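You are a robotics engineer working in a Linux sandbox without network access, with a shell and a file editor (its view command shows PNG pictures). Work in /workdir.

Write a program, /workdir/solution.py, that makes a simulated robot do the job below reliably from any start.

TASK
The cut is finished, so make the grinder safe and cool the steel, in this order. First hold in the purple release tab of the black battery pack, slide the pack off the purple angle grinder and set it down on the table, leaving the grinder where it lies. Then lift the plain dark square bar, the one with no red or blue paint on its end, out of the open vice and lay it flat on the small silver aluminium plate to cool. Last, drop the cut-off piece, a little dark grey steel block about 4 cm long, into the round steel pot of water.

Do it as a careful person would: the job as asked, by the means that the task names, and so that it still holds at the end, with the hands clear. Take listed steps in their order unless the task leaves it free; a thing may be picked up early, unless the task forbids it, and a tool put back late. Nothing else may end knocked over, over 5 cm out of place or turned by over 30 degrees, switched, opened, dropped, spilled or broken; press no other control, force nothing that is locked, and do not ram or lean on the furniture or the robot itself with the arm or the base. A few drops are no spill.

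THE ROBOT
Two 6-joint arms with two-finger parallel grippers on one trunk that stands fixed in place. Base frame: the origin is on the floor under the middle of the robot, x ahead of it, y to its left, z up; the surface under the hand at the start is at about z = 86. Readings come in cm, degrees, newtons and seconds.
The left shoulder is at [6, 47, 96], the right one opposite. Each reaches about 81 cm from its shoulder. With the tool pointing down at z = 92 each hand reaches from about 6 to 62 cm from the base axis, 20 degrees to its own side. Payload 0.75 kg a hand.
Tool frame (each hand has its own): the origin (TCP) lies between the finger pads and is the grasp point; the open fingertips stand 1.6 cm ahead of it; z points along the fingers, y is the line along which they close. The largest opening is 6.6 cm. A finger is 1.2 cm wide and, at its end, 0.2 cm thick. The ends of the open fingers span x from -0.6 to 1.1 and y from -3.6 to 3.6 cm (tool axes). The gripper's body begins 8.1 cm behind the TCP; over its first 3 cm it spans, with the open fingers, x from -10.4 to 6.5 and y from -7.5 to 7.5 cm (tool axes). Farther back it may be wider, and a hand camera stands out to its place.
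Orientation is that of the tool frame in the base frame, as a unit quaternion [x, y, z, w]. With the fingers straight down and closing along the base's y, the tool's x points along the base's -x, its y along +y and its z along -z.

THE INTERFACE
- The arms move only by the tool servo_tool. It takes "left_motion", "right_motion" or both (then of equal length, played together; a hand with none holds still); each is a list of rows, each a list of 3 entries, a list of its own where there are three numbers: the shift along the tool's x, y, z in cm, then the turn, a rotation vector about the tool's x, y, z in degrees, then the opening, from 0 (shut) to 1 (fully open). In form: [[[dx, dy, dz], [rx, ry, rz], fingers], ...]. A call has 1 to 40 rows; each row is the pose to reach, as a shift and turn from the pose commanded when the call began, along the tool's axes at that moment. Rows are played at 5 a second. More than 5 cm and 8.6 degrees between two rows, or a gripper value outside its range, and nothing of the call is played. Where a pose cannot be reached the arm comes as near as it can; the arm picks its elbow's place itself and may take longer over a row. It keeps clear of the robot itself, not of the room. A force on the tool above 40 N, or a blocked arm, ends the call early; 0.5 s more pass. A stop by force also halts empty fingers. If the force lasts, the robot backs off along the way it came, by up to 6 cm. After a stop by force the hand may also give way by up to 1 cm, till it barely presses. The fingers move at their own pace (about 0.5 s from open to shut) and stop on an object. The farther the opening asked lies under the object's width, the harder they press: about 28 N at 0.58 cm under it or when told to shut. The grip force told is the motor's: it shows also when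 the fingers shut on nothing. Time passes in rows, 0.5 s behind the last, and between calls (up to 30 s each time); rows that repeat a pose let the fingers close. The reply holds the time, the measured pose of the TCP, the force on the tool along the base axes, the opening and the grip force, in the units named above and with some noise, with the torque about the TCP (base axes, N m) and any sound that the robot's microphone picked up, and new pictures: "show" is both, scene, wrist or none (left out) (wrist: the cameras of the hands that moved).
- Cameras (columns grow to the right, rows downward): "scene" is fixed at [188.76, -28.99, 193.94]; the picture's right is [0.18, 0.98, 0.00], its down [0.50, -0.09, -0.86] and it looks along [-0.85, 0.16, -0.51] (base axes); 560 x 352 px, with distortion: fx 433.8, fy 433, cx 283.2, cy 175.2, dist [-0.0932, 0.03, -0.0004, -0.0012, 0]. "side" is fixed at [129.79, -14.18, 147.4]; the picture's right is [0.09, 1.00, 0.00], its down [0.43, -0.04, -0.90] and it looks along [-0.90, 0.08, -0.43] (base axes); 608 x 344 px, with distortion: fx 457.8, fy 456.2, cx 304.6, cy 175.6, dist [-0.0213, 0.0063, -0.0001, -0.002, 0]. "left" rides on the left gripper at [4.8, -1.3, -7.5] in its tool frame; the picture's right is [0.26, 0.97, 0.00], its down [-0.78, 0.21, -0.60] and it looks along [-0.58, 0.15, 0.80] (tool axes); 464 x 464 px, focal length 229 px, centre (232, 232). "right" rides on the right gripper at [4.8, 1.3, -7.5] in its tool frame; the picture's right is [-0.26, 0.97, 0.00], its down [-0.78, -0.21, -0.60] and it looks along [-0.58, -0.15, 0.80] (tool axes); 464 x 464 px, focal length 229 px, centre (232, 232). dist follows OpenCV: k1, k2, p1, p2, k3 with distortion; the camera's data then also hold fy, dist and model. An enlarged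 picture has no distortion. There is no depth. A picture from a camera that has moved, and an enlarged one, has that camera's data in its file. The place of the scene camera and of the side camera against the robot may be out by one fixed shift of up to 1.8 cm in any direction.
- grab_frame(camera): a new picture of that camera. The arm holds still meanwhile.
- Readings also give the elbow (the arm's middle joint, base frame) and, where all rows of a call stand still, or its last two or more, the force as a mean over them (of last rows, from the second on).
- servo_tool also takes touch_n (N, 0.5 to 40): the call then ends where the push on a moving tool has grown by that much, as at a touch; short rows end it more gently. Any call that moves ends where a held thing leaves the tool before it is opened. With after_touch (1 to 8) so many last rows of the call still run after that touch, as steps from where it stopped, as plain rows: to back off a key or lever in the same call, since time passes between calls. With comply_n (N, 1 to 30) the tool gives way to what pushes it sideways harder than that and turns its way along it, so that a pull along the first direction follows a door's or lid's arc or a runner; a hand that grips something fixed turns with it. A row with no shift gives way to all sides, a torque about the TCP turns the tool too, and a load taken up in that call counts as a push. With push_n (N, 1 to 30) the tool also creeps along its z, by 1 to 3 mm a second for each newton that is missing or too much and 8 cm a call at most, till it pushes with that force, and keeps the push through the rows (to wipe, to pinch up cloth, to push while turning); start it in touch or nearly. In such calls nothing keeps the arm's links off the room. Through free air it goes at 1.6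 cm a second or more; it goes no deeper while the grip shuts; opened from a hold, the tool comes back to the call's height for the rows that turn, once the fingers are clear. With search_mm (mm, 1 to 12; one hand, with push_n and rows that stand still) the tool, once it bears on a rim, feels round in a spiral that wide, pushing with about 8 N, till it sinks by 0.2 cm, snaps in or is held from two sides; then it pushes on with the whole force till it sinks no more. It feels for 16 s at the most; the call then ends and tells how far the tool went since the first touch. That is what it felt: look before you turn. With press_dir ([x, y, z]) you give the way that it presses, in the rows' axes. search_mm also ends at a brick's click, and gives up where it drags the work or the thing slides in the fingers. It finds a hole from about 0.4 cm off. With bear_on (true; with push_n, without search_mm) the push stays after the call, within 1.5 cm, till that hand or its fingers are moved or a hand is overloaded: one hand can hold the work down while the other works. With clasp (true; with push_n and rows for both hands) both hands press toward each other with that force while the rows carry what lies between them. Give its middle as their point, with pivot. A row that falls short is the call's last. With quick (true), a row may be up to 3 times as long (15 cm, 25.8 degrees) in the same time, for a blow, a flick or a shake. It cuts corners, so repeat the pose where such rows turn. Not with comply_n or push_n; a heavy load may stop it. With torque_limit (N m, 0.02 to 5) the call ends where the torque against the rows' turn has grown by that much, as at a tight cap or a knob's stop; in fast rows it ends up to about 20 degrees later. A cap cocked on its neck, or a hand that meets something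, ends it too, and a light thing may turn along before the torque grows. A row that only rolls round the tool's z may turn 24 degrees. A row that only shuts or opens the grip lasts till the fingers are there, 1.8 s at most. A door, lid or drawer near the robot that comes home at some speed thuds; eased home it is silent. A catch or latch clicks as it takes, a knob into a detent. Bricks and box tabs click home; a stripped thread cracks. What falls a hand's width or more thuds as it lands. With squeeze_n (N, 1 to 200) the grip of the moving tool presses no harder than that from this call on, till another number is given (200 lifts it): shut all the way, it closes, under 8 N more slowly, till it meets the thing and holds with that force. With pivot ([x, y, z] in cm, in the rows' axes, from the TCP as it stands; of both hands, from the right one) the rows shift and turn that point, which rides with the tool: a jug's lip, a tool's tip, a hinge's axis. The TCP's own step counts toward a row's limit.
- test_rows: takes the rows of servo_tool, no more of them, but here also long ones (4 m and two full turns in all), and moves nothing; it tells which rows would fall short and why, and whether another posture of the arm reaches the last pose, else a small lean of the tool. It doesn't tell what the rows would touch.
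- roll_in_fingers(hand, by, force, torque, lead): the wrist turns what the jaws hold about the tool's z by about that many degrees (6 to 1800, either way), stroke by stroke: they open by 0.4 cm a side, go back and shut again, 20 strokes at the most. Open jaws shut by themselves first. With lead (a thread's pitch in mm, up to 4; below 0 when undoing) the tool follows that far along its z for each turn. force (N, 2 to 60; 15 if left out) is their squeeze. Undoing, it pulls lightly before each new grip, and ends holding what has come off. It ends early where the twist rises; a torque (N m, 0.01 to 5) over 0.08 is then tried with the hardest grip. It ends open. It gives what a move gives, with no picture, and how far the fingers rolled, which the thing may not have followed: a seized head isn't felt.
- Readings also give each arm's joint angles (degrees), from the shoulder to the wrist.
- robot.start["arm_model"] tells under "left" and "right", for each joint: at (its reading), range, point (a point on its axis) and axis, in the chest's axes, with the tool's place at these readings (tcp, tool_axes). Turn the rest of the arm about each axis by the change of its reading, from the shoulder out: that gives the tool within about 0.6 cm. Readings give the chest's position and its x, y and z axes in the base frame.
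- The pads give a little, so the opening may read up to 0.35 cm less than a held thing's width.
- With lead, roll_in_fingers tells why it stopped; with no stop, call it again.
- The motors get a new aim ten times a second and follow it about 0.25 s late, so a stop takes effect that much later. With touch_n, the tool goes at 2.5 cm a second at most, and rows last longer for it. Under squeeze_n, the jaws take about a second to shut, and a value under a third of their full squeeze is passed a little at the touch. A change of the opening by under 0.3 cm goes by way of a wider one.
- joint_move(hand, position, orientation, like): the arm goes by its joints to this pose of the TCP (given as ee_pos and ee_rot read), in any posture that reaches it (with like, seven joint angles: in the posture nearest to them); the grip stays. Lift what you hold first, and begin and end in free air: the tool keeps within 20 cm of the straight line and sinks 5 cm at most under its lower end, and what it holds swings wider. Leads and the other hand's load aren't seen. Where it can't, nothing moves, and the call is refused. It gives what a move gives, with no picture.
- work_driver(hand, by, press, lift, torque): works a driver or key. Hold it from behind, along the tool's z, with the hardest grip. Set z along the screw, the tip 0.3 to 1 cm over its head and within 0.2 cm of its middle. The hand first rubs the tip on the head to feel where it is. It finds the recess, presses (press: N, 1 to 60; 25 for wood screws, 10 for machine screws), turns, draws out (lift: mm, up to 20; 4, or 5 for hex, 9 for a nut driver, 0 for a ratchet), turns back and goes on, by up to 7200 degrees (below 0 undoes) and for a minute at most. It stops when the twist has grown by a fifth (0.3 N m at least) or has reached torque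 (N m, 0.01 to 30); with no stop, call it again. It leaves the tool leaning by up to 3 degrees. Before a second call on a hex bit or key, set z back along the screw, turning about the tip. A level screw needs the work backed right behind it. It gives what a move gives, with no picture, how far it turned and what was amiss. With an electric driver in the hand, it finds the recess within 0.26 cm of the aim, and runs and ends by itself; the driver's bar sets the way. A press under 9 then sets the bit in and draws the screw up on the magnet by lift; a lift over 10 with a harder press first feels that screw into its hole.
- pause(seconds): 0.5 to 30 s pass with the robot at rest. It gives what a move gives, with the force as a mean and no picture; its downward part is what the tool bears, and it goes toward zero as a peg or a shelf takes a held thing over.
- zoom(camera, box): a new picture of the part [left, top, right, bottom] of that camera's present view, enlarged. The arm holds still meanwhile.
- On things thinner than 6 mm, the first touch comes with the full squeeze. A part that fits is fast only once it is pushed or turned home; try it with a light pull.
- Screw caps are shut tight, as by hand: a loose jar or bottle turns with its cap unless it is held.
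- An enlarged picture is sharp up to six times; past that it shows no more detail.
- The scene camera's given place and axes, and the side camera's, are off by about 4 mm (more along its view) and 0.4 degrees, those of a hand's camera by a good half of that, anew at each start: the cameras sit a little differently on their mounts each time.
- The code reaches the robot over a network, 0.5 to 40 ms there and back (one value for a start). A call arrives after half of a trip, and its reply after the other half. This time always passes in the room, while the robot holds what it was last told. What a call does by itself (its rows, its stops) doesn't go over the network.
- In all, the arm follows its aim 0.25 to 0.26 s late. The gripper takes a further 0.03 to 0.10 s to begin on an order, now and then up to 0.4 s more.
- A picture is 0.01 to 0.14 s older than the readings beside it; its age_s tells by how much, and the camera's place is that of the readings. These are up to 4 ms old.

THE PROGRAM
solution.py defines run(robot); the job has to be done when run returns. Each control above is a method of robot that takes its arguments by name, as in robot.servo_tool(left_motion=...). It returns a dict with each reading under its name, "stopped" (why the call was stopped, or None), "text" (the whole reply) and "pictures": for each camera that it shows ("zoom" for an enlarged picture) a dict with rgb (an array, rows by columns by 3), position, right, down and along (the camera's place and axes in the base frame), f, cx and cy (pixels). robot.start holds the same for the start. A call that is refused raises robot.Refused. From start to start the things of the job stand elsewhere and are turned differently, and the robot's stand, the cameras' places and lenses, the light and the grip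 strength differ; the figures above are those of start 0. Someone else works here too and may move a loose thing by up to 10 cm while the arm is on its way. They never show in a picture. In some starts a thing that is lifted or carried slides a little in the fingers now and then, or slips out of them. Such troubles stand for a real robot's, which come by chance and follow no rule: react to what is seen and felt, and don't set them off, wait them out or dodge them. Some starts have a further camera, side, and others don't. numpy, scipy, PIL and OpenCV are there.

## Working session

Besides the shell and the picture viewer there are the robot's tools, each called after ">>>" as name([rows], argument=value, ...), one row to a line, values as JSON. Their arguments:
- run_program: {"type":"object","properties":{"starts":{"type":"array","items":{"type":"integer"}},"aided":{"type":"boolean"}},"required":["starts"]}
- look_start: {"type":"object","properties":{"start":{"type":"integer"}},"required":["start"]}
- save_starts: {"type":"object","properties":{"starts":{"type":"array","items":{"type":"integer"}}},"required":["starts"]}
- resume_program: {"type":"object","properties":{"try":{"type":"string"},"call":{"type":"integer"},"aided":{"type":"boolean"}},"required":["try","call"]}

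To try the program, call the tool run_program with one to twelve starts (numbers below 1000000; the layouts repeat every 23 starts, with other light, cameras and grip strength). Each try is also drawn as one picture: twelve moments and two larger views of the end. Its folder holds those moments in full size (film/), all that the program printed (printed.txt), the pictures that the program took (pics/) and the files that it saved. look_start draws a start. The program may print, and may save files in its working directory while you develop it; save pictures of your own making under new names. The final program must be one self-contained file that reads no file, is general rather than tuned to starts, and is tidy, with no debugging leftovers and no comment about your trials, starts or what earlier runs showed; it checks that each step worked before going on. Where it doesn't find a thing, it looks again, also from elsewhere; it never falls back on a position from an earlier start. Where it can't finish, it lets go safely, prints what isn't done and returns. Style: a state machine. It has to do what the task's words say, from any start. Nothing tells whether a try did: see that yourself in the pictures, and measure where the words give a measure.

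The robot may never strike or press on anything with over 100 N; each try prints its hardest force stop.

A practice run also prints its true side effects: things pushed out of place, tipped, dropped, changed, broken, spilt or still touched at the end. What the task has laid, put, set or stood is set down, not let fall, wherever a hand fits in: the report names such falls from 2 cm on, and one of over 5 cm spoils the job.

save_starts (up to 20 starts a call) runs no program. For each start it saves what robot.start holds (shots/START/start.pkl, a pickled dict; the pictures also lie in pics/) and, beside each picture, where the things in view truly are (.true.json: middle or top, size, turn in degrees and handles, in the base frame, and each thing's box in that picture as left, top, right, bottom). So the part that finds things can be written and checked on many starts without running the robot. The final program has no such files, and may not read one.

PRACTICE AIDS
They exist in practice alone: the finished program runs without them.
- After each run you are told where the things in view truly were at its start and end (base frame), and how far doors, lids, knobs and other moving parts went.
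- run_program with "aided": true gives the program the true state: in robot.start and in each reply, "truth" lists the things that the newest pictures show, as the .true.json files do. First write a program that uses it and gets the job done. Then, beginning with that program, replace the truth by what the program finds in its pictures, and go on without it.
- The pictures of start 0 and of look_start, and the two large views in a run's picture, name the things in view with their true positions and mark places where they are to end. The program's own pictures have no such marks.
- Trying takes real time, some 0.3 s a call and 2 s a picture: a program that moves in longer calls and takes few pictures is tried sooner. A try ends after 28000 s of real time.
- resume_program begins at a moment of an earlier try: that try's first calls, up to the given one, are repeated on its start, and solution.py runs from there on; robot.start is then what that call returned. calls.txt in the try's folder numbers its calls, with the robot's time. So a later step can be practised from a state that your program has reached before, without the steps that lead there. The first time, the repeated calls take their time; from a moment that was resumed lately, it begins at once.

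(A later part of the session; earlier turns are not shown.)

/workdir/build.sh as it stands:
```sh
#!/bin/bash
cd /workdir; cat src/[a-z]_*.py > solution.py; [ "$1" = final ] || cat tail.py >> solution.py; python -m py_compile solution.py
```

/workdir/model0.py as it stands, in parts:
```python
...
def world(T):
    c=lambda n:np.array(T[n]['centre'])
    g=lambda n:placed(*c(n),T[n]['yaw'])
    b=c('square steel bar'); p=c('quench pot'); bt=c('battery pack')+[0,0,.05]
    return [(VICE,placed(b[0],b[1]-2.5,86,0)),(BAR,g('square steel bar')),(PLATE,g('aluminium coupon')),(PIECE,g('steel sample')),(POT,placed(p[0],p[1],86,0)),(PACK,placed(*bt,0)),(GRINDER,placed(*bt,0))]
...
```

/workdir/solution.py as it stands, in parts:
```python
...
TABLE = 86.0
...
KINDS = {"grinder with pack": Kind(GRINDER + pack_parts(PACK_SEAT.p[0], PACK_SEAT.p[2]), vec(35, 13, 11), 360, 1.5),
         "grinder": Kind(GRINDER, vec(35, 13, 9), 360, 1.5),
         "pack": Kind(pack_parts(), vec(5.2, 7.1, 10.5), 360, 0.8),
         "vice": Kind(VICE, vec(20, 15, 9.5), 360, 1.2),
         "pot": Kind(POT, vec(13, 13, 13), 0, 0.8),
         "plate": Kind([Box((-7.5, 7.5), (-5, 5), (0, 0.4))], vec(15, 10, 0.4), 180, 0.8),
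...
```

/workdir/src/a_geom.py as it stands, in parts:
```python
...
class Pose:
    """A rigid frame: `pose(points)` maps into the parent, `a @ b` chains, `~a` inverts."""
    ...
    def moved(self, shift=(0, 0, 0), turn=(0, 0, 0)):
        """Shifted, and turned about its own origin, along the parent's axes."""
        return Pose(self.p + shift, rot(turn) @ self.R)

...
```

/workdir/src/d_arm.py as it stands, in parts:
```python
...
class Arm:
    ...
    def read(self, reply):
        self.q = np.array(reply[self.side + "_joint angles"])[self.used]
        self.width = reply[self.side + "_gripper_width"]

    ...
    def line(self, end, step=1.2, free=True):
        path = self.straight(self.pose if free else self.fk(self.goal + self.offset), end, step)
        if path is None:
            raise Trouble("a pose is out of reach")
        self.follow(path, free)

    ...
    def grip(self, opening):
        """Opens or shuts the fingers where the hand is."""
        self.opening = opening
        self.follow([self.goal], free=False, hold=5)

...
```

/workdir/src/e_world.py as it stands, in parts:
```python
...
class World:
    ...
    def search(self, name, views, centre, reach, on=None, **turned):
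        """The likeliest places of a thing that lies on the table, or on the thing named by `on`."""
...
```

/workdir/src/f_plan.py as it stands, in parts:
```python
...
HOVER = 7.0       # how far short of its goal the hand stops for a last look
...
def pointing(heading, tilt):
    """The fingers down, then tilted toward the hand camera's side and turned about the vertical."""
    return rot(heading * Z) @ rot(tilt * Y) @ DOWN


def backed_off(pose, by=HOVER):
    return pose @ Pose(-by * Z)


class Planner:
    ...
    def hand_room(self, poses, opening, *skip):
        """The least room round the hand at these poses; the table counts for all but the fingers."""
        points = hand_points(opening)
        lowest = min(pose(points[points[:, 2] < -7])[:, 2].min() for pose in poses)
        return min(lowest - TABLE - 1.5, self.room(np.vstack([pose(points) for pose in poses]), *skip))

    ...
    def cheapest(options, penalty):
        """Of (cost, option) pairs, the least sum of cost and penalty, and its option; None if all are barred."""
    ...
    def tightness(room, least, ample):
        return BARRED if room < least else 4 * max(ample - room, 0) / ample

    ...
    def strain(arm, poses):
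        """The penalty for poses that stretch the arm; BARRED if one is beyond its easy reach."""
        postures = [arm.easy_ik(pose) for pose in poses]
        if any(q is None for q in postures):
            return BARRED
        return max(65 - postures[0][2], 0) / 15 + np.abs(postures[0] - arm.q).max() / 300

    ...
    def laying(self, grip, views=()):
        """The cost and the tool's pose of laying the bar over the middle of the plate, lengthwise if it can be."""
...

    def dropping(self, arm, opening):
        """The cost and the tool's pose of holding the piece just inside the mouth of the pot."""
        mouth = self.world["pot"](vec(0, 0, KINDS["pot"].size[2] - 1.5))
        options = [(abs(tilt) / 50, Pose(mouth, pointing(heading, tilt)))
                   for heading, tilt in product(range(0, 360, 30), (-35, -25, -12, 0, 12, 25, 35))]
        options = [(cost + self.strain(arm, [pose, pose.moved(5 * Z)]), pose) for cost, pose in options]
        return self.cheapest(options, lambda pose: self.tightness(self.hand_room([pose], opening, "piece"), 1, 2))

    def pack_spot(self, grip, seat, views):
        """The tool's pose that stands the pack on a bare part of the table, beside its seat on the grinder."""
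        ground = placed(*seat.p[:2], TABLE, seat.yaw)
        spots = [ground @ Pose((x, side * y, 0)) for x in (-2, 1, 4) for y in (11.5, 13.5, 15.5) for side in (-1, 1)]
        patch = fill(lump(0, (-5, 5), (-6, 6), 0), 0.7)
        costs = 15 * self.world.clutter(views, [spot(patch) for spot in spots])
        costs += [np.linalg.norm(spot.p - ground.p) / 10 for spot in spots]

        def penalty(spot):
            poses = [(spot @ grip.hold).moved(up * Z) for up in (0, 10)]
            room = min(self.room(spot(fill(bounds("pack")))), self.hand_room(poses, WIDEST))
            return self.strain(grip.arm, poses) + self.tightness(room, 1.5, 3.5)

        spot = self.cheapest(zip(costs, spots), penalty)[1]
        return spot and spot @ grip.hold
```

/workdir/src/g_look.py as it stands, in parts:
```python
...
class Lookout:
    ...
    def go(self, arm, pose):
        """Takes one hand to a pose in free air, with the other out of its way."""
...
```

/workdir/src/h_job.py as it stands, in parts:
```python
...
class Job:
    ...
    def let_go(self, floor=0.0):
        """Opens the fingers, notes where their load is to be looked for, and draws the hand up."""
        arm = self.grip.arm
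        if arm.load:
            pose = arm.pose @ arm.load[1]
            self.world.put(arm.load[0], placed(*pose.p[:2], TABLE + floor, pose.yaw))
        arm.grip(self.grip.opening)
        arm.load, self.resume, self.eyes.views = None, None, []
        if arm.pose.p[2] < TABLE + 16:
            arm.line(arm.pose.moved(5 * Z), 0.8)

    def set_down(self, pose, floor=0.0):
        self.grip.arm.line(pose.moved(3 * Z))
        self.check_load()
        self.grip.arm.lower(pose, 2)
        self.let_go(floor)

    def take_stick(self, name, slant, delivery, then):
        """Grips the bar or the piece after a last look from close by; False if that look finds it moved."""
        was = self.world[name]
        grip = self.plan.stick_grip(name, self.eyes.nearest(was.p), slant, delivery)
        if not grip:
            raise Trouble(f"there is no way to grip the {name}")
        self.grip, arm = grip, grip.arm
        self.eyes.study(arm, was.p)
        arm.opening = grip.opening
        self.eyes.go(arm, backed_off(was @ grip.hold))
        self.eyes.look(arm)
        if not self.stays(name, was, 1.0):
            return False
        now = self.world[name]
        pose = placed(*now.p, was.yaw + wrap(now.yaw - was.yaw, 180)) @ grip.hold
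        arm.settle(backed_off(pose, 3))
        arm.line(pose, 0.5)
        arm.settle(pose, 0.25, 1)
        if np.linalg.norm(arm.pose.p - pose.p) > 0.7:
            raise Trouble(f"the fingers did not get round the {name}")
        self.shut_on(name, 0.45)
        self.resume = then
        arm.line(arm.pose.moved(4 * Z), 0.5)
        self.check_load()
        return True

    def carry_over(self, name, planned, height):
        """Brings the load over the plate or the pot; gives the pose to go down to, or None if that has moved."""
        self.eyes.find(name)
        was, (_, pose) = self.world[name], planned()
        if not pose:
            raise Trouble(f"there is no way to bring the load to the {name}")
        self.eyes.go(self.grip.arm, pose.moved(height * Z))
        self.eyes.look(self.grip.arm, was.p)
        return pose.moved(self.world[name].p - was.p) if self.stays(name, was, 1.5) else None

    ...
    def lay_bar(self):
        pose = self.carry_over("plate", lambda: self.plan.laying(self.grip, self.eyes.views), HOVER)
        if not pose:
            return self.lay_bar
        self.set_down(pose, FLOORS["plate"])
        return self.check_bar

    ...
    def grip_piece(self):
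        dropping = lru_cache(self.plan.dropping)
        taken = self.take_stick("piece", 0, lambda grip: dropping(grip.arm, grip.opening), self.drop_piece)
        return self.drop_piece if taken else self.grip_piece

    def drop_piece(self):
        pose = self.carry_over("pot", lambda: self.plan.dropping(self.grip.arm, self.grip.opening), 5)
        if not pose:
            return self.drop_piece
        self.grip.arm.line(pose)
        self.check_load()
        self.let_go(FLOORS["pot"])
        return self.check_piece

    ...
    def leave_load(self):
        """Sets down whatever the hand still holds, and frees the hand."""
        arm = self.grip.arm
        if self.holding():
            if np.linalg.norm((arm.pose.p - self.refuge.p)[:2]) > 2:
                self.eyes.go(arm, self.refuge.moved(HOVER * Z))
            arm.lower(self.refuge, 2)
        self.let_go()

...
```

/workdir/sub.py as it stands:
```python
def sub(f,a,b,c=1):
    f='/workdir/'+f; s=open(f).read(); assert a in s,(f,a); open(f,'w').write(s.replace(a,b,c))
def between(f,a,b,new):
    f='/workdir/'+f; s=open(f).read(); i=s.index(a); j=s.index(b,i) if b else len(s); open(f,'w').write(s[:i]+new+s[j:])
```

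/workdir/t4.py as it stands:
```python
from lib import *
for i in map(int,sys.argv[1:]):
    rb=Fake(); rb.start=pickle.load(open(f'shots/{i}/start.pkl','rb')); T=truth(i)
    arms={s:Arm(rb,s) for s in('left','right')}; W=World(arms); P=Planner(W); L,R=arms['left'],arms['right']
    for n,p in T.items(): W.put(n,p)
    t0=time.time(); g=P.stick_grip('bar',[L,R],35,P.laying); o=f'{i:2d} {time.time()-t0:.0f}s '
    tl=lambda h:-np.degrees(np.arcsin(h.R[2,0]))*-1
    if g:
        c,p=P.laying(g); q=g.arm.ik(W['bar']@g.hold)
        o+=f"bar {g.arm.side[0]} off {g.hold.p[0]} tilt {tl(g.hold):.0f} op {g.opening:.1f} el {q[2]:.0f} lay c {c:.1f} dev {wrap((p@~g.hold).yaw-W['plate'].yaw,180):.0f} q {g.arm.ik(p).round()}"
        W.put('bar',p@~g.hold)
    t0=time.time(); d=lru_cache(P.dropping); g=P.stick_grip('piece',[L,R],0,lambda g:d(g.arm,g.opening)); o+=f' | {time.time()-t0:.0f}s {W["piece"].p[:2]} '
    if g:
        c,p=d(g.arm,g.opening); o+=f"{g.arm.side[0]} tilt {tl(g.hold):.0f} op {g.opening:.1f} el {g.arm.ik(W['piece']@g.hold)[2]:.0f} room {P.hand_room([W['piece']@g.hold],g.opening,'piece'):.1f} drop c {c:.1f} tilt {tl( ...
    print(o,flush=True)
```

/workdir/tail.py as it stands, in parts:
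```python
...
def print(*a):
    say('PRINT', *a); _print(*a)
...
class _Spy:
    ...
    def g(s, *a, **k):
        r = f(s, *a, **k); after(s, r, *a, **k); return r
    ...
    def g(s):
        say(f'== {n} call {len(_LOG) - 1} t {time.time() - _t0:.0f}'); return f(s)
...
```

```bash
cd /workdir && python - <<'E'
from sub import *
sub('src/f_plan.py','max(65 - postures[0][2], 0) / 15','max(62 - postures[0][2], 0) / 7')
between('src/f_plan.py','    def dropping(','    def pack_spot(','''    def dropping(self, arm, span):
        """The cost and the tool's pose of holding the piece just inside the mouth of the pot."""
        rim = self.world["pot"](KINDS["pot"].size[2] * Z)
        options = [(abs(tilt) / 50 - depth / 3 + 0.6, Pose(rim - depth * Z, pointing(heading, tilt)))
                   for heading, tilt, depth in product(range(0, 360, 30), (-35, -24, -12, 0, 12, 24, 35), (0.3, 1.8))]
        options = [(cost + self.strain(arm, [pose, backed_off(pose, 5)]), pose) for cost, pose in options]
        return self.cheapest(options, lambda pose: self.tightness(self.hand_room([pose], span + 1.2, "piece"), 1, 2))

''')
sub('src/h_job.py','dropping(grip.arm, grip.opening), self.drop_piece)','dropping(grip.arm, grip.span), self.drop_piece)')
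sub('src/h_job.py','''        pose = self.carry_over("pot", lambda: self.plan.dropping(self.grip.arm, self.grip.opening), 5)
''','''        self.grip = self.grip._replace(opening=self.grip.span + 1.2)
        pose = self.carry_over("pot", lambda: self.plan.dropping(self.grip.arm, self.grip.span), backed_off)
''')
sub('src/h_job.py','self.plan.laying(self.grip, self.eyes.views), HOVER)','self.plan.laying(self.grip, self.eyes.views), raised)')
sub('src/h_job.py','def carry_over(self, name, planned, height):','def carry_over(self, name, planned, short_of):')
sub('src/h_job.py','self.eyes.go(self.grip.arm, pose.moved(height * Z))','self.eyes.go(self.grip.arm, short_of(pose))')
sub('src/h_job.py','self.eyes.go(arm, self.refuge.moved(HOVER * Z))','self.eyes.go(arm, raised(self.refuge, 3))')
sub('src/h_job.py','arm.line(arm.pose.moved(4 * Z), 0.5)','arm.line(raised(arm.pose, 2.5), 0.5)')
sub('src/h_job.py','''        if arm.pose.p[2] < TABLE + 16:
            arm.line(arm.pose.moved(5 * Z), 0.8)''','''        if arm.pose.p[2] < TABLE + 16:
            arm.line(backed_off(arm.pose, 5), 0.8)''')
sub('src/f_plan.py','[pose, backed_off(pose, 5)]','[pose, backed_off(pose)]')
sub('src/f_plan.py','''def backed_off(''','''def raised(pose, by=HOVER):
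    return pose.moved(by * Z)


def backed_off(''')
import re
for f in('src/f_plan.py','src/h_job.py'):
    s=open(f).read()
    s=re.sub(r'\(((?:bar|spot|seat) @ (?:self\.)?grip\.hold)\)\.moved\((-?[\w.]+) \* Z\)',r'raised(\1, \2)',s); s=s.replace('pose.moved(3 * Z)','raised(pose, 3)'); open(f,'w').write(s)
sub('t4.py','d(g.arm,g.opening)','d(g.arm,g.span)',2)
E
python t4.py 0 10 12 19 21; ./build.sh
cat > brief.py <<'E'
import sys,glob,re
for a in sys.argv[1:]:
  for d in sorted(glob.glob(f'/workdir/runs/{a}*')):
    L=open(d+'/out.txt').read().split('\n'); o=[]; F=0
    for l in L:
        if l.startswith('=='): o.append(l.split()[1]+':'+l.split()[3])
        elif l.startswith(('PRINT','END','Trace')) or 'Error' in l: o.append('['+l[:130]+']')
        elif l.startswith('   !'): o.append('('+re.sub(r'stopped in row \d+ \(\w+ hand\): | None','',l[5:])[:70]+')')
        m=re.search(r' F \[([^\]]*)\]',l)
        if m: F=max(F,sum(float(x)**2 for x in m.group(1).split())**.5)
    print(d.split('/')[-1],f'F{F:.0f}',' '.join(o))
E
```

```text
 0 10s bar l off 5.5 tilt -42 op 3.4 el 52 lay c 1.0 dev 0 q [ 61.  24. 104. -43.  71. 126.] | 0s [34.1  8. ] l tilt 0 op 3.4 el 82 room 4.1 drop c 1.6 tilt -35 el 60
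10 10s bar l off 5.5 tilt -42 op 3.4 el 52 lay c 1.0 dev 0 q [ 50.  41.  72. -42.  79. 113.] | 0s [33.5 15. ] l tilt 0 op 3.4 el 99 room 7.3 drop c 1.6 tilt -35 el 60
12 5s bar l off 5.5 tilt -42 op 3.4 el 47 lay c 1.0 dev 0 q [  3.  29.  95.  53.  49. -99.] | 1s [34.9  5.7] l tilt -24 op 6.2 el 98 room 1.5 drop c 2.4 tilt -35 el 62
19 6s bar l off 5.5 tilt -42 op 3.4 el 47 lay c 0.9 dev 0 q [ 34.  25. 101. -52.  23.  71.] | 0s [49.1  9.5] l tilt -12 op 6.2 el 64 room 3.9 drop c 2.4 tilt -35 el 62
21 10s bar l off 5.5 tilt -42 op 3.4 el 52 lay c 1.2 dev 15 q [ 39.  22. 108. -60.  35.  94.] | 2s [33.  0.] r tilt -42 op 3.4 el 67 room 0.5 drop c 0.1 tilt 0 el 78
```

>>> run_program(starts=[1,3,11,12,14,21], aided=true)

```text
start 1: the program ran to its end; ended at 2614 s after 381 calls; force stops 0; side effects: none; picture: runs/018_start1/film.png
truly, at the start (base frame, cm): angle grinder middle [52.4, -34.7, 90.8], turned 0.0 degrees; square steel bar middle [47.6, -7.5, 95.1], turned 90.0 degrees; aluminium coupon middle [53.0, 28.3, 86.2], turned -53.0 degrees; steel sample middle [30.8, 10.0, 86.6], turned 132.0 degrees; quench pot middle [33.0, -10.0, 92.5], turned 90.0 degrees; battery release tab middle [35.5, -30.5, 96.2], turned to -0.0 degrees (shut 0.0, open 14.0); battery pack middle [38.3, -30.5, 92.1], turned 0.0 degrees; ear defenders middle [40.0, 60.0, 90.1], turned 90.0 degrees; vice jaw middle [54.0, -10.0, 92.5], slid to 3.0 (shut 0.0, open 3.2)
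truly, at the end (base frame, cm): angle grinder middle [51.4, -34.8, 90.8], turned 0.0 degrees; square steel bar middle [47.6, -7.5, 95.1], turned 90.0 degrees; aluminium coupon middle [53.0, 28.3, 86.2], turned -53.0 degrees; steel sample middle [30.8, 10.0, 86.6], turned 132.0 degrees; quench pot middle [33.0, -10.0, 92.5], turned 90.0 degrees; battery release tab middle [34.5, -30.8, 96.2], turned to -0.0 degrees (shut 0.0, open 14.0); battery pack middle [37.3, -30.7, 92.1], turned 0.0 degrees; ear defenders middle [40.0, 60.0, 90.1], turned 90.0 degrees
truly, parts that move: battery release tab turns from 0 (shut) to 14 (open) degrees: -0 at the start, -0 to 14 on the way, -0 at the end; vice jaw slides from 0 (shut) to 32 (open) mm: 30 at the start, 30 to 30 on the way, 30 at the end; grinder switch slides from 0 (shut) to 12 (open) mm: 0 at the start, 0 to 0 on the way, 0 at the end; cut-off disc turns from 0 (shut) to 360 (open) degrees: 0 at the start, 0 to 0 on the way, -0 at the end; vice screw handle turns from 0 (shut) to 2880 (open) degrees: 2700 at the start, 2700 to 2700 on the way, 2700 at the end
free_pack: stopped in row 16 (right hand): the held thing left the tool; the commanded pose is now the measured one
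find_pack: the grinder with pack is nowhere to be seen
find_pack: the grinder with pack is nowhere to be seen
find_pack: the grinder with pack is nowhere to be seen
find_pack: the grinder with pack is nowhere to be seen
find_pack: the grinder with pack is nowhere to be seen
Not done: the pack is not off the grinder and set down on the table
Not done: the bar is not laid on the plate
Not done: the piece is not in the pot

start 3: the program ran to its end; ended at 92 s after 31 calls; force stops 0; side effects: battery a is still touched; battery a release is still touched; picture: runs/018_start3/film.png
truly, at the start (base frame, cm): angle grinder middle [52.4, -24.7, 90.8], turned 0.0 degrees; square steel bar middle [47.6, 2.5, 95.1], turned 90.0 degrees; aluminium coupon middle [38.4, 27.3, 86.2], turned 172.0 degrees; steel sample middle [38.4, 10.5, 86.6], turned 120.0 degrees; quench pot middle [33.0, 0.0, 92.5], turned 90.0 degrees; battery release tab middle [35.5, -20.5, 96.2], turned to -0.0 degrees (shut 0.0, open 14.0); battery pack middle [38.3, -20.5, 92.1], turned 0.0 degrees; vice jaw middle [54.0, 0.0, 92.5], slid to 3.0 (shut 0.0, open 3.2)
truly, at the end (base frame, cm): angle grinder middle [52.4, -24.7, 90.8], turned 0.0 degrees; square steel bar middle [47.6, 2.5, 95.1], turned 90.0 degrees; aluminium coupon middle [38.4, 27.3, 86.2], turned 172.0 degrees; steel sample middle [38.4, 10.5, 86.6], turned 120.0 degrees; quench pot middle [33.0, 0.0, 92.5], turned 90.0 degrees; battery release tab middle [36.0, -34.4, 105.0], turned to 14.0 degrees (shut 0.0, open 14.0); battery pack middle [38.5, -34.4, 101.0], turned 0.0 degrees; cut-off disc middle [65.4, -20.5, 94.3], turned to -0.0 degrees (shut 0.0, open 360.0); ear defenders middle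 [40.0, 70.0, 90.1], turned 90.0 degrees; vice jaw middle [54.0, 0.0, 92.5], slid to 3.0 (shut 0.0, open 3.2)
truly, parts that move: battery release tab turns from 0 (shut) to 14 (open) degrees: -0 at the start, -0 to 14 on the way, 14 at the end; vice jaw slides from 0 (shut) to 32 (open) mm: 30 at the start, 30 to 30 on the way, 30 at the end; grinder switch slides from 0 (shut) to 12 (open) mm: 0 at the start, 0 to 0 on the way, 0 at the end; cut-off disc turns from 0 (shut) to 360 (open) degrees: 0 at the start, 0 to 0 on the way, -0 at the end; vice screw handle turns from 0 (shut) to 2880 (open) degrees: 2700 at the start, 2700 to 2700 on the way, 2700 at the end
Traceback (most recent call last):
  File "solution.py", line 1489, in run
    try: Job(_Spy(robot)).run()
         ~~~~~~~~~~~~~~~~~~~~^^
  File "solution.py", line 1181, in run
    state = state()
  File "solution.py", line 1485, in g
    say(f'== {n} call {len(_LOG) - 1} t {time.time() - _t0:.0f}'); return f(s)
                                                                          ~^^^
  File "solution.py", line 1329, in set_pack
    self.set_down(self.spot)
    ~~~~~~~~~~~~~^^^^^^^^^^^
TypeError: _state.<locals>.g() takes 1 positional argument but 2 were given

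start 11: the program ran to its end; ended at 91 s after 31 calls; force stops 0; side effects: battery a is still touched; battery a release is still touched; picture: runs/018_start11/film.png
truly, at the start (base frame, cm): angle grinder middle [52.4, -24.7, 90.8], turned 0.0 degrees; square steel bar middle [47.6, 2.5, 95.1], turned 90.0 degrees; aluminium coupon middle [52.6, 30.9, 86.2], turned 92.0 degrees; steel sample middle [43.9, 9.5, 86.6], turned -50.0 degrees; quench pot middle [33.0, 0.0, 92.5], turned 90.0 degrees; battery release tab middle [35.5, -20.5, 96.2], turned to -0.0 degrees (shut 0.0, open 14.0); battery pack middle [38.3, -20.5, 92.1], turned 0.0 degrees; vice jaw middle [54.0, 0.0, 92.5], slid to 3.0 (shut 0.0, open 3.2)
truly, at the end (base frame, cm): angle grinder middle [52.4, -24.7, 90.8], turned 0.0 degrees; square steel bar middle [47.6, 2.5, 95.1], turned 90.0 degrees; aluminium coupon middle [52.6, 30.9, 86.2], turned 92.0 degrees; steel sample middle [43.9, 9.5, 86.6], turned -50.0 degrees; quench pot middle [33.0, 0.0, 92.5], turned 90.0 degrees; battery release tab middle [34.0, -34.3, 105.2], turned to 14.0 degrees (shut 0.0, open 14.0); battery pack middle [36.5, -34.2, 101.3], turned 0.0 degrees; cut-off disc middle [65.4, -20.5, 94.3], turned to 0.0 degrees (shut 0.0, open 360.0); ear defenders middle [40.0, 70.0, 90.1], turned 90.0 degrees; vice jaw middle [54.0, 0.0, 92.5], slid to 3.0 (shut 0.0, open 3.2)
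truly, parts that move: battery release tab turns from 0 (shut) to 14 (open) degrees: -0 at the start, -0 to 14 on the way, 14 at the end; vice jaw slides from 0 (shut) to 32 (open) mm: 30 at the start, 30 to 30 on the way, 30 at the end; cut-off disc turns from 0 (shut) to 360 (open) degrees: 0 at the start, 0 to 0 on the way, 0 at the end; vice screw handle turns from 0 (shut) to 2880 (open) degrees: 2700 at the start, 2700 to 2700 on the way, 2700 at the end; grinder switch slides from 0 (shut) to 12 (open) mm: 0 at the start, 0 to 0 on the way, 0 at the end
Traceback (most recent call last):
  File "solution.py", line 1489, in run
    try: Job(_Spy(robot)).run()
         ~~~~~~~~~~~~~~~~~~~~^^
  File "solution.py", line 1181, in run
    state = state()
  File "solution.py", line 1485, in g
    say(f'== {n} call {len(_LOG) - 1} t {time.time() - _t0:.0f}'); return f(s)
                                                                          ~^^^
  File "solution.py", line 1329, in set_pack
    self.set_down(self.spot)
    ~~~~~~~~~~~~~^^^^^^^^^^^
TypeError: _state.<locals>.g() takes 1 positional argument but 2 were given

start 12: the program ran to its end; ended at 72 s after 24 calls; force stops 0; side effects: battery a is still touched; battery a release is still touched; picture: runs/018_start12/film.png
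truly, at the start (base frame, cm): angle grinder middle [57.4, -29.7, 90.8], turned 0.0 degrees; square steel bar middle [52.6, -2.5, 95.1], turned 90.0 degrees; aluminium coupon middle [57.8, 27.7, 86.2], turned 113.0 degrees; steel sample middle [34.9, 5.7, 86.6], turned 18.0 degrees; quench pot middle [38.0, -5.0, 92.5], turned 90.0 degrees; battery release tab middle [40.5, -25.5, 96.2], turned to -0.0 degrees (shut 0.0, open 14.0); battery pack middle [43.3, -25.5, 92.1], turned 0.0 degrees; ear defenders middle [45.0, 65.0, 90.1], turned 90.0 degrees; vice jaw middle [59.0, -5.0, 92.5], slid to 3.0 (shut 0.0, open 3.2)
truly, at the end (base frame, cm): angle grinder middle [57.3, -29.7, 90.8], turned 0.0 degrees; square steel bar middle [52.6, -2.5, 95.1], turned 90.0 degrees; aluminium coupon middle [57.8, 27.7, 86.2], turned 113.0 degrees; steel sample middle [34.9, 5.7, 86.6], turned 18.0 degrees; quench pot middle [38.0, -5.0, 92.5], turned 90.0 degrees; battery release tab middle [41.3, -37.1, 105.7], turned to 14.0 degrees (shut 0.0, open 14.0); battery pack middle [43.6, -37.0, 101.5], turned 0.0 degrees; grinder switch middle [59.6, -28.9, 89.6], slid to 0.0 (shut 0.0, open 1.2); cut-off disc middle [70.3, -25.5, 94.3], turned to 0.0 degrees (shut 0.0, open 360.0); vice jaw middle [59.0, -5.0, 92.5], slid to 3.0 (shut 0.0, open 3.2); ear defenders middle [45.0, 65.0, 90.1], turned 90.0 degrees; vice screw handle middle [70.0, -5.0, 91.6], turned to 2700.0 degrees (shut 0.0, open 2880.0)
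truly, parts that move: battery release tab turns from 0 (shut) to 14 (open) degrees: -0 at the start, -0 to 14 on the way, 14 at the end; vice jaw slides from 0 (shut) to 32 (open) mm: 30 at the start, 30 to 30 on the way, 30 at the end; grinder switch slides from 0 (shut) to 12 (open) mm: 0 at the start, 0 to 0 on the way, 0 at the end; cut-off disc turns from 0 (shut) to 360 (open) degrees: 0 at the start, 0 to 0 on the way, 0 at the end; vice screw handle turns from 0 (shut) to 2880 (open) degrees: 2700 at the start, 2700 to 2700 on the way, 2700 at the end
Traceback (most recent call last):
  File "solution.py", line 1489, in run
    try: Job(_Spy(robot)).run()
         ~~~~~~~~~~~~~~~~~~~~^^
  File "solution.py", line 1181, in run
    state = state()
  File "solution.py", line 1485, in g
    say(f'== {n} call {len(_LOG) - 1} t {time.time() - _t0:.0f}'); return f(s)
                                                                          ~^^^
  File "solution.py", line 1329, in set_pack
    self.set_down(self.spot)
    ~~~~~~~~~~~~~^^^^^^^^^^^
TypeError: _state.<locals>.g() takes 1 positional argument but 2 were given

start 14: the program ran to its end; ended at 84 s after 29 calls; force stops 0; side effects: battery a is still touched; battery a release is still touched; picture: runs/018_start14/film.png
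truly, at the start (base frame, cm): angle grinder middle [52.4, -24.7, 90.8], turned 0.0 degrees; square steel bar middle [47.6, 2.5, 95.1], turned 90.0 degrees; aluminium coupon middle [49.0, 19.1, 86.2], turned -37.0 degrees; steel sample middle [30.0, 9.9, 86.6], turned -120.0 degrees; quench pot middle [33.0, 0.0, 92.5], turned 90.0 degrees; battery release tab middle [35.5, -20.5, 96.2], turned to -0.0 degrees (shut 0.0, open 14.0); battery pack middle [38.3, -20.5, 92.1], turned 0.0 degrees; ear defenders middle [40.0, 70.0, 90.1], turned 90.0 degrees; vice jaw middle [54.0, 0.0, 92.5], slid to 3.0 (shut 0.0, open 3.2)
truly, at the end (base frame, cm): angle grinder middle [52.4, -24.7, 90.8], turned 0.0 degrees; square steel bar middle [47.6, 2.5, 95.1], turned 90.0 degrees; aluminium coupon middle [49.0, 19.1, 86.2], turned -37.0 degrees; steel sample middle [30.0, 9.9, 86.6], turned -120.0 degrees; quench pot middle [33.0, 0.0, 92.5], turned 90.0 degrees; battery release tab middle [36.4, -33.9, 105.4], turned to 14.0 degrees (shut 0.0, open 14.0); battery pack middle [38.9, -33.9, 101.4], turned 0.0 degrees; cut-off disc middle [65.4, -20.5, 94.3], turned to 0.0 degrees (shut 0.0, open 360.0); ear defenders middle [40.0, 70.0, 90.1], turned 90.0 degrees; vice jaw middle [54.0, 0.0, 92.5], slid to 3.0 (shut 0.0, open 3.2)
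truly, parts that move: battery release tab turns from 0 (shut) to 14 (open) degrees: -0 at the start, -0 to 14 on the way, 14 at the end; vice jaw slides from 0 (shut) to 32 (open) mm: 30 at the start, 30 to 30 on the way, 30 at the end; grinder switch slides from 0 (shut) to 12 (open) mm: 0 at the start, 0 to 0 on the way, 0 at the end; cut-off disc turns from 0 (shut) to 360 (open) degrees: 0 at the start, 0 to 0 on the way, 0 at the end; vice screw handle turns from 0 (shut) to 2880 (open) degrees: 2700 at the start, 2700 to 2700 on the way, 2700 at the end
Traceback (most recent call last):
  File "solution.py", line 1489, in run
    try: Job(_Spy(robot)).run()
         ~~~~~~~~~~~~~~~~~~~~^^
  File "solution.py", line 1181, in run
    state = state()
  File "solution.py", line 1485, in g
    say(f'== {n} call {len(_LOG) - 1} t {time.time() - _t0:.0f}'); return f(s)
                                                                          ~^^^
  File "solution.py", line 1329, in set_pack
    self.set_down(self.spot)
    ~~~~~~~~~~~~~^^^^^^^^^^^
TypeError: _state.<locals>.g() takes 1 positional argument but 2 were given

start 21: the program ran to its end; ended at 75 s after 27 calls; force stops 0; side effects: battery a is still touched; battery a release is still touched; picture: runs/018_start21/film.png
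truly, at the start (base frame, cm): angle grinder middle [52.4, -34.7, 90.8], turned 0.0 degrees; square steel bar middle [47.6, -7.5, 95.1], turned 90.0 degrees; aluminium coupon middle [55.7, 25.1, 86.2], turned -6.0 degrees; steel sample middle [33.0, 0.0, 86.6], turned 162.0 degrees; quench pot middle [33.0, -10.0, 92.5], turned 90.0 degrees; battery release tab middle [35.5, -30.5, 96.2], turned to -0.0 degrees (shut 0.0, open 14.0); battery pack middle [38.3, -30.5, 92.1], turned 0.0 degrees; ear defenders middle [40.0, 60.0, 90.1], turned 90.0 degrees; vice jaw middle [54.0, -10.0, 92.5], slid to 3.0 (shut 0.0, open 3.2); cut-off disc middle [65.4, -30.5, 94.3], turned to 0.0 degrees (shut 0.0, open 360.0); vice screw handle middle [65.0, -10.0, 91.6], turned to 2700.0 degrees (shut 0.0, open 2880.0)
truly, at the end (base frame, cm): angle grinder middle [52.4, -34.7, 90.8], turned 0.0 degrees; square steel bar middle [47.6, -7.5, 95.1], turned 90.0 degrees; aluminium coupon middle [55.7, 25.1, 86.2], turned -6.0 degrees; steel sample middle [33.0, 0.0, 86.6], turned 162.0 degrees; quench pot middle [33.0, -10.0, 92.5], turned 90.0 degrees; battery release tab middle [33.7, -42.3, 105.2], turned to 14.0 degrees (shut 0.0, open 14.0); battery pack middle [36.1, -42.3, 101.2], turned 0.0 degrees; ear defenders middle [40.0, 60.0, 90.1], turned 90.0 degrees; cut-off disc middle [65.4, -30.5, 94.3], turned to -0.0 degrees (shut 0.0, open 360.0); vice jaw middle [54.0, -10.0, 92.5], slid to 3.0 (shut 0.0, open 3.2)
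truly, parts that move: battery release tab turns from 0 (shut) to 14 (open) degrees: -0 at the start, -0 to 14 on the way, 14 at the end; vice jaw slides from 0 (shut) to 32 (open) mm: 30 at the start, 30 to 30 on the way, 30 at the end; cut-off disc turns from 0 (shut) to 360 (open) degrees: 0 at the start, 0 to 0 on the way, -0 at the end; vice screw handle turns from 0 (shut) to 2880 (open) degrees: 2700 at the start, 2700 to 2700 on the way, 2700 at the end; grinder switch slides from 0 (shut) to 12 (open) mm: 0 at the start, 0 to 0 on the way, 0 at the end
Traceback (most recent call last):
  File "solution.py", line 1489, in run
    try: Job(_Spy(robot)).run()
         ~~~~~~~~~~~~~~~~~~~~^^
  File "solution.py", line 1181, in run
    state = state()
  File "solution.py", line 1485, in g
    say(f'== {n} call {len(_LOG) - 1} t {time.time() - _t0:.0f}'); return f(s)
                                                                          ~^^^
  File "solution.py", line 1329, in set_pack
    self.set_down(self.spot)
    ~~~~~~~~~~~~~^^^^^^^^^^^
TypeError: _state.<locals>.g() takes 1 positional argument but 2 were given
```

```bash
cd /workdir; python brief.py 018 019 02
```

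```text
018_start1 F19 survey:0 find_pack:4 grip_pack:8 (17 click) free_pack:17 (22 the held thing left the tool; the commanded pose is now the measure) [PRINT free_pack: stopped in row 16 (right hand): the held thing left the tool; the commanded pose is now the measured one] recover:22 find_pack:24 [PRINT find_pack: the grinder with pack is nowhere to be seen] recover:93 find_pack:94 [PRINT find_pack: the grinder with pack is nowhere to be seen] recover:161 find_pack:162 [PRINT find_pack: the grinder with pack is nowhere to be seen] recover:235 find_pack:236 [PRINT find_pack: the grinder with pack is nowhere to be seen] recover:306 find_pack:307 [PRINT find_pack: the grinder with pack is nowhere to be seen] recover:378 give_up:379 finish:380 [PRINT Not done: the pack is not off the grinder and set down on the table] [PRINT Not done: the bar is not laid on the plate] [PRINT Not done: the piece is not in the pot] [END t 4233]
018_start11 F21 survey:0 find_pack:4 grip_pack:11 (23 click) free_pack:23 (25 pop) set_pack:30 [Traceback (most recent call last):] [TypeError: _state.<locals>.g() takes 1 positional argument but 2 were given] [END t 204]
018_start12 F23 survey:0 find_pack:4 grip_pack:8 (16 click) free_pack:16 (18 pop) set_pack:23 [Traceback (most recent call last):] [TypeError: _state.<locals>.g() takes 1 positional argument but 2 were given] [END t 183]
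018_start14 F21 survey:0 find_pack:4 grip_pack:9 (21 click) free_pack:21 (23 pop) set_pack:28 [Traceback (most recent call last):] [TypeError: _state.<locals>.g() takes 1 positional argument but 2 were given] [END t 195]
018_start21 F20 survey:0 find_pack:4 grip_pack:8 (19 click) free_pack:19 (21 pop) set_pack:26 [Traceback (most recent call last):] [TypeError: _state.<locals>.g() takes 1 positional argument but 2 were given] [END t 189]
018_start3 F21 survey:0 find_pack:4 grip_pack:11 (23 click) free_pack:23 (25 pop) set_pack:30 [Traceback (most recent call last):] [TypeError: _state.<locals>.g() takes 1 positional argument but 2 were given] [END t 154]
```

```bash
cd /workdir && sed -n '/== grip_pack/,/== find_pack/p' runs/018_start1/out.txt | cut -c1-170 | head -32; for s in 3 11 12 14 21; do echo; sed -n '/== grip_pack/,/== set_pack/p' runs/018_start$s/out.txt | grep -E "line|grip |pop|held" | cut -c1-130 | tail -8 | head -7; done
```

```text
== grip_pack call 8 t 99
   go right [ 37.44 -30.47 105.45] z [ 0.  0. -1.] q [ 28.  -1.  92.  -2.  89. -60.] err [ 0.02 -0.16 -0.18]
   view 7 call 10 right grind 0.82/136 vice 0.79/95 pot 0.77/56 bar 0.83/32 plate 0.74/22 [ 0.19 -0.02  0.02  0.95 -0.03 -3.02] 0.37
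   firm grinder with pack True 0.82 [-0.34  0.12  0.23]
   sees grinder with pack True 0.82 [-0.34  0.12  0.23]
      line 11 [ 37.68 -30.44 100.45] err [ 0.07 -0.11  0.07] [-0.06 -0.11  0.17] F [1.  1.1 6.5] w 6.57
   view 8 call 12 right grind 0.84/152 vice 0.81/105 pot 0.69/57 bar 0.90/32 plate 0.65/22 [ 0.23 -0.02  0.05  0.97 -0.03 -3.07] 0.36
   firm grinder with pack True 0.84 [-0.33  0.12  0.21]
   sees grinder with pack True 0.84 [-0.33  0.12  0.21]
      line 13 [ 37.69 -30.43  99.75] err [ 0.03 -0.11 -0.11] [-0.06 -0.06  0.27] F [ 1.5 -0.1  5.3] w 6.57
      line 14 [ 37.69 -30.43  99.75] err [ 0.02 -0.03  0.02] [-0.03  0.29 -0.27] F [-10.6  -6.8  -5.4] w 6.57
      line 15 [ 37.69 -30.43  97.45] err [-0.04  0.1  -0.2 ] [-0.24  0.07  0.21] F [ 1.9 -0.7  6.6] w 6.57
      line 16 [ 38.1  -30.43  96.32] err [0.07 0.19 0.45] [ 0.38 -0.7   0.16] F [-12.   -4.4   4.1] w 6.54
   ! 17 None click
      grip 0 5.51
== free_pack call 17 t 119
      line 18 [ 38.22 -30.43  96.4 ] err [0.11 0.2  0.35] [ 0.39 -1.14  0.13] F [-16.7  -3.6   2.6] w 5.60
      line 19 [ 38.34 -30.43  96.52] err [0.03 0.25 0.41] [ 0.32 -1.08  0.11] F [-15.6  -4.1   2.9] w 5.71
      line 20 [ 38.47 -30.43  96.64] err [0.06 0.24 0.5 ] [ 0.26 -0.61 -0.01] F [-17.7  -5.6   3.2] w 5.78
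      line 21 [ 38.6  -30.43  96.75] err [0.02 0.25 0.54] [ 0.25 -0.86 -0.11] F [-16.   -5.2   4.4] w 5.81
   ! 22 stopped in row 16 (right hand): the held thing left the tool; the commanded pose is now the measured one None
PRINT free_pack: stopped in row 16 (right hand): the held thing left the tool; the commanded pose is now the measured one
== recover call 22 t 128
      grip 6.60 6.58
      line 24 [ 39.33 -30.37 104.6 ] err [-0.02 -0.04  0.69] [ 0.48 -1.14  0.2 ] F [-13.4  -5.5  -6.8] w 6.58
   let go
== find_pack call 24 t 131

      line 22 [ 38.92 -20.64  96.32] err [0.15 0.04 0.7 ] [ 0.5  -0.8  -0.31] F [-14.   -9.9   3.9] w 6.55
      grip 0 5.54
      line 24 [ 39.04 -20.64  96.4 ] err [0.09 0.09 0.62] [ 0.23 -1.2   0.04] F [-18.9  -9.3   3.1] w 5.63
   ! 25 None pop
      line 25 [ 39.16 -20.64  96.52] err [0.18 0.08 0.66] [ 0.62 -1.21 -0.11] F [-12.5  -8.4   4.3] w 5.63
      line 26 [ 38.92 -20.64 100.07] err [-0.02 -0.09 -0.83] [-0.85  0.9   0.38] F [  8.8   5.9 -11.2] w 5.58
   held [('battery ', [38.1, -20.7, 94.2], 1)]

      line 22 [ 37.52 -21.41  96.32] err [ 0.04 -0.05  0.4 ] [ 0.28 -0.46 -0.36] F [-14.   -9.    0.5] w 6.58
      grip 0 5.53
      line 24 [ 37.63 -21.41  96.4 ] err [0.04 0.03 0.31] [-0.2  -0.74 -0.08] F [-18.7 -10.1  -0.9] w 5.67
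   ! 25 None pop
      line 25 [ 37.76 -21.41  96.52] err [0.07 0.02 0.34] [ 0.1  -0.66 -0.4 ] F [-14.4  -9.1   1.5] w 5.67
      line 26 [ 37.52 -21.41 100.07] err [ 0.1  -0.   -0.58] [-0.62  0.52 -0.04] F [ 9.4  5.7 -9.4] w 5.60
   held [('battery ', [38.2, -20.5, 94.7], 1)]

      line 15 [ 43.01 -25.46  96.32] err [0.11 0.12 0.27] [ 0.17 -0.59 -0.13] F [-15.   -7.6   1.8] w 6.55
      grip 0 5.55
      line 17 [ 43.13 -25.46  96.4 ] err [0.16 0.09 0.23] [ 0.01 -1.27  0.02] F [-17.8  -7.8   0.2] w 5.62
   ! 18 None pop
      line 18 [ 43.25 -25.46  96.52] err [0.25 0.05 0.29] [ 0.31 -1.14  0.33] F [-13.1  -6.1  -0.4] w 5.62
      line 19 [ 43.01 -25.46 100.07] err [ 0.1  -0.02 -1.31] [-0.96  0.96  0.18] F [14.   6.4 -8.4] w 5.59
   held [('battery ', [43.0, -25.7, 94.1], 1)]

      line 20 [ 37.89 -20.33  96.32] err [0.03 0.05 0.37] [ 0.43 -0.38 -0.37] F [-15.6 -11.5   1.3] w 6.54
      grip 0 5.59
      line 22 [ 38.   -20.33  96.4 ] err [0.09 0.08 0.27] [-0.02 -1.12  0.01] F [-18.8  -9.3   0.5] w 5.65
   ! 23 None pop
      line 23 [ 38.12 -20.33  96.52] err [0.19 0.05 0.28] [ 0.25 -0.9  -0.36] F [-12.3  -9.8  -0.3] w 5.64
      line 24 [ 37.89 -20.33 100.07] err [ 0.14  0.01 -0.49] [-0.5   0.36 -0.3 ] F [13.3  8.1 -5.8] w 5.57
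   held [('battery ', [38.2, -20.6, 94.9], 1)]

      line 18 [ 38.37 -30.66  96.32] err [ 0.03 -0.09  0.6 ] [ 0.02 -0.73 -0.48] F [-11.5  -5.6   8.2] w 6.49
      grip 0 5.55
      line 20 [ 38.48 -30.66  96.4 ] err [ 0.07 -0.03  0.6 ] [-0.1  -1.25 -0.04] F [-18.8  -5.7   2.5] w 5.62
   ! 21 None pop
      line 21 [ 38.61 -30.66  96.52] err [ 0.14 -0.04  0.58] [ 0.33 -1.22 -0.3 ] F [-13.1  -4.5   7.9] w 5.61
      line 22 [ 38.37 -30.66 100.07] err [ 0.13 -0.11 -0.69] [-0.73  0.77  0.07] F [  3.6   2.  -13.3] w 5.51
   held [('battery ', [38.1, -30.6, 94.3], 2)]
```

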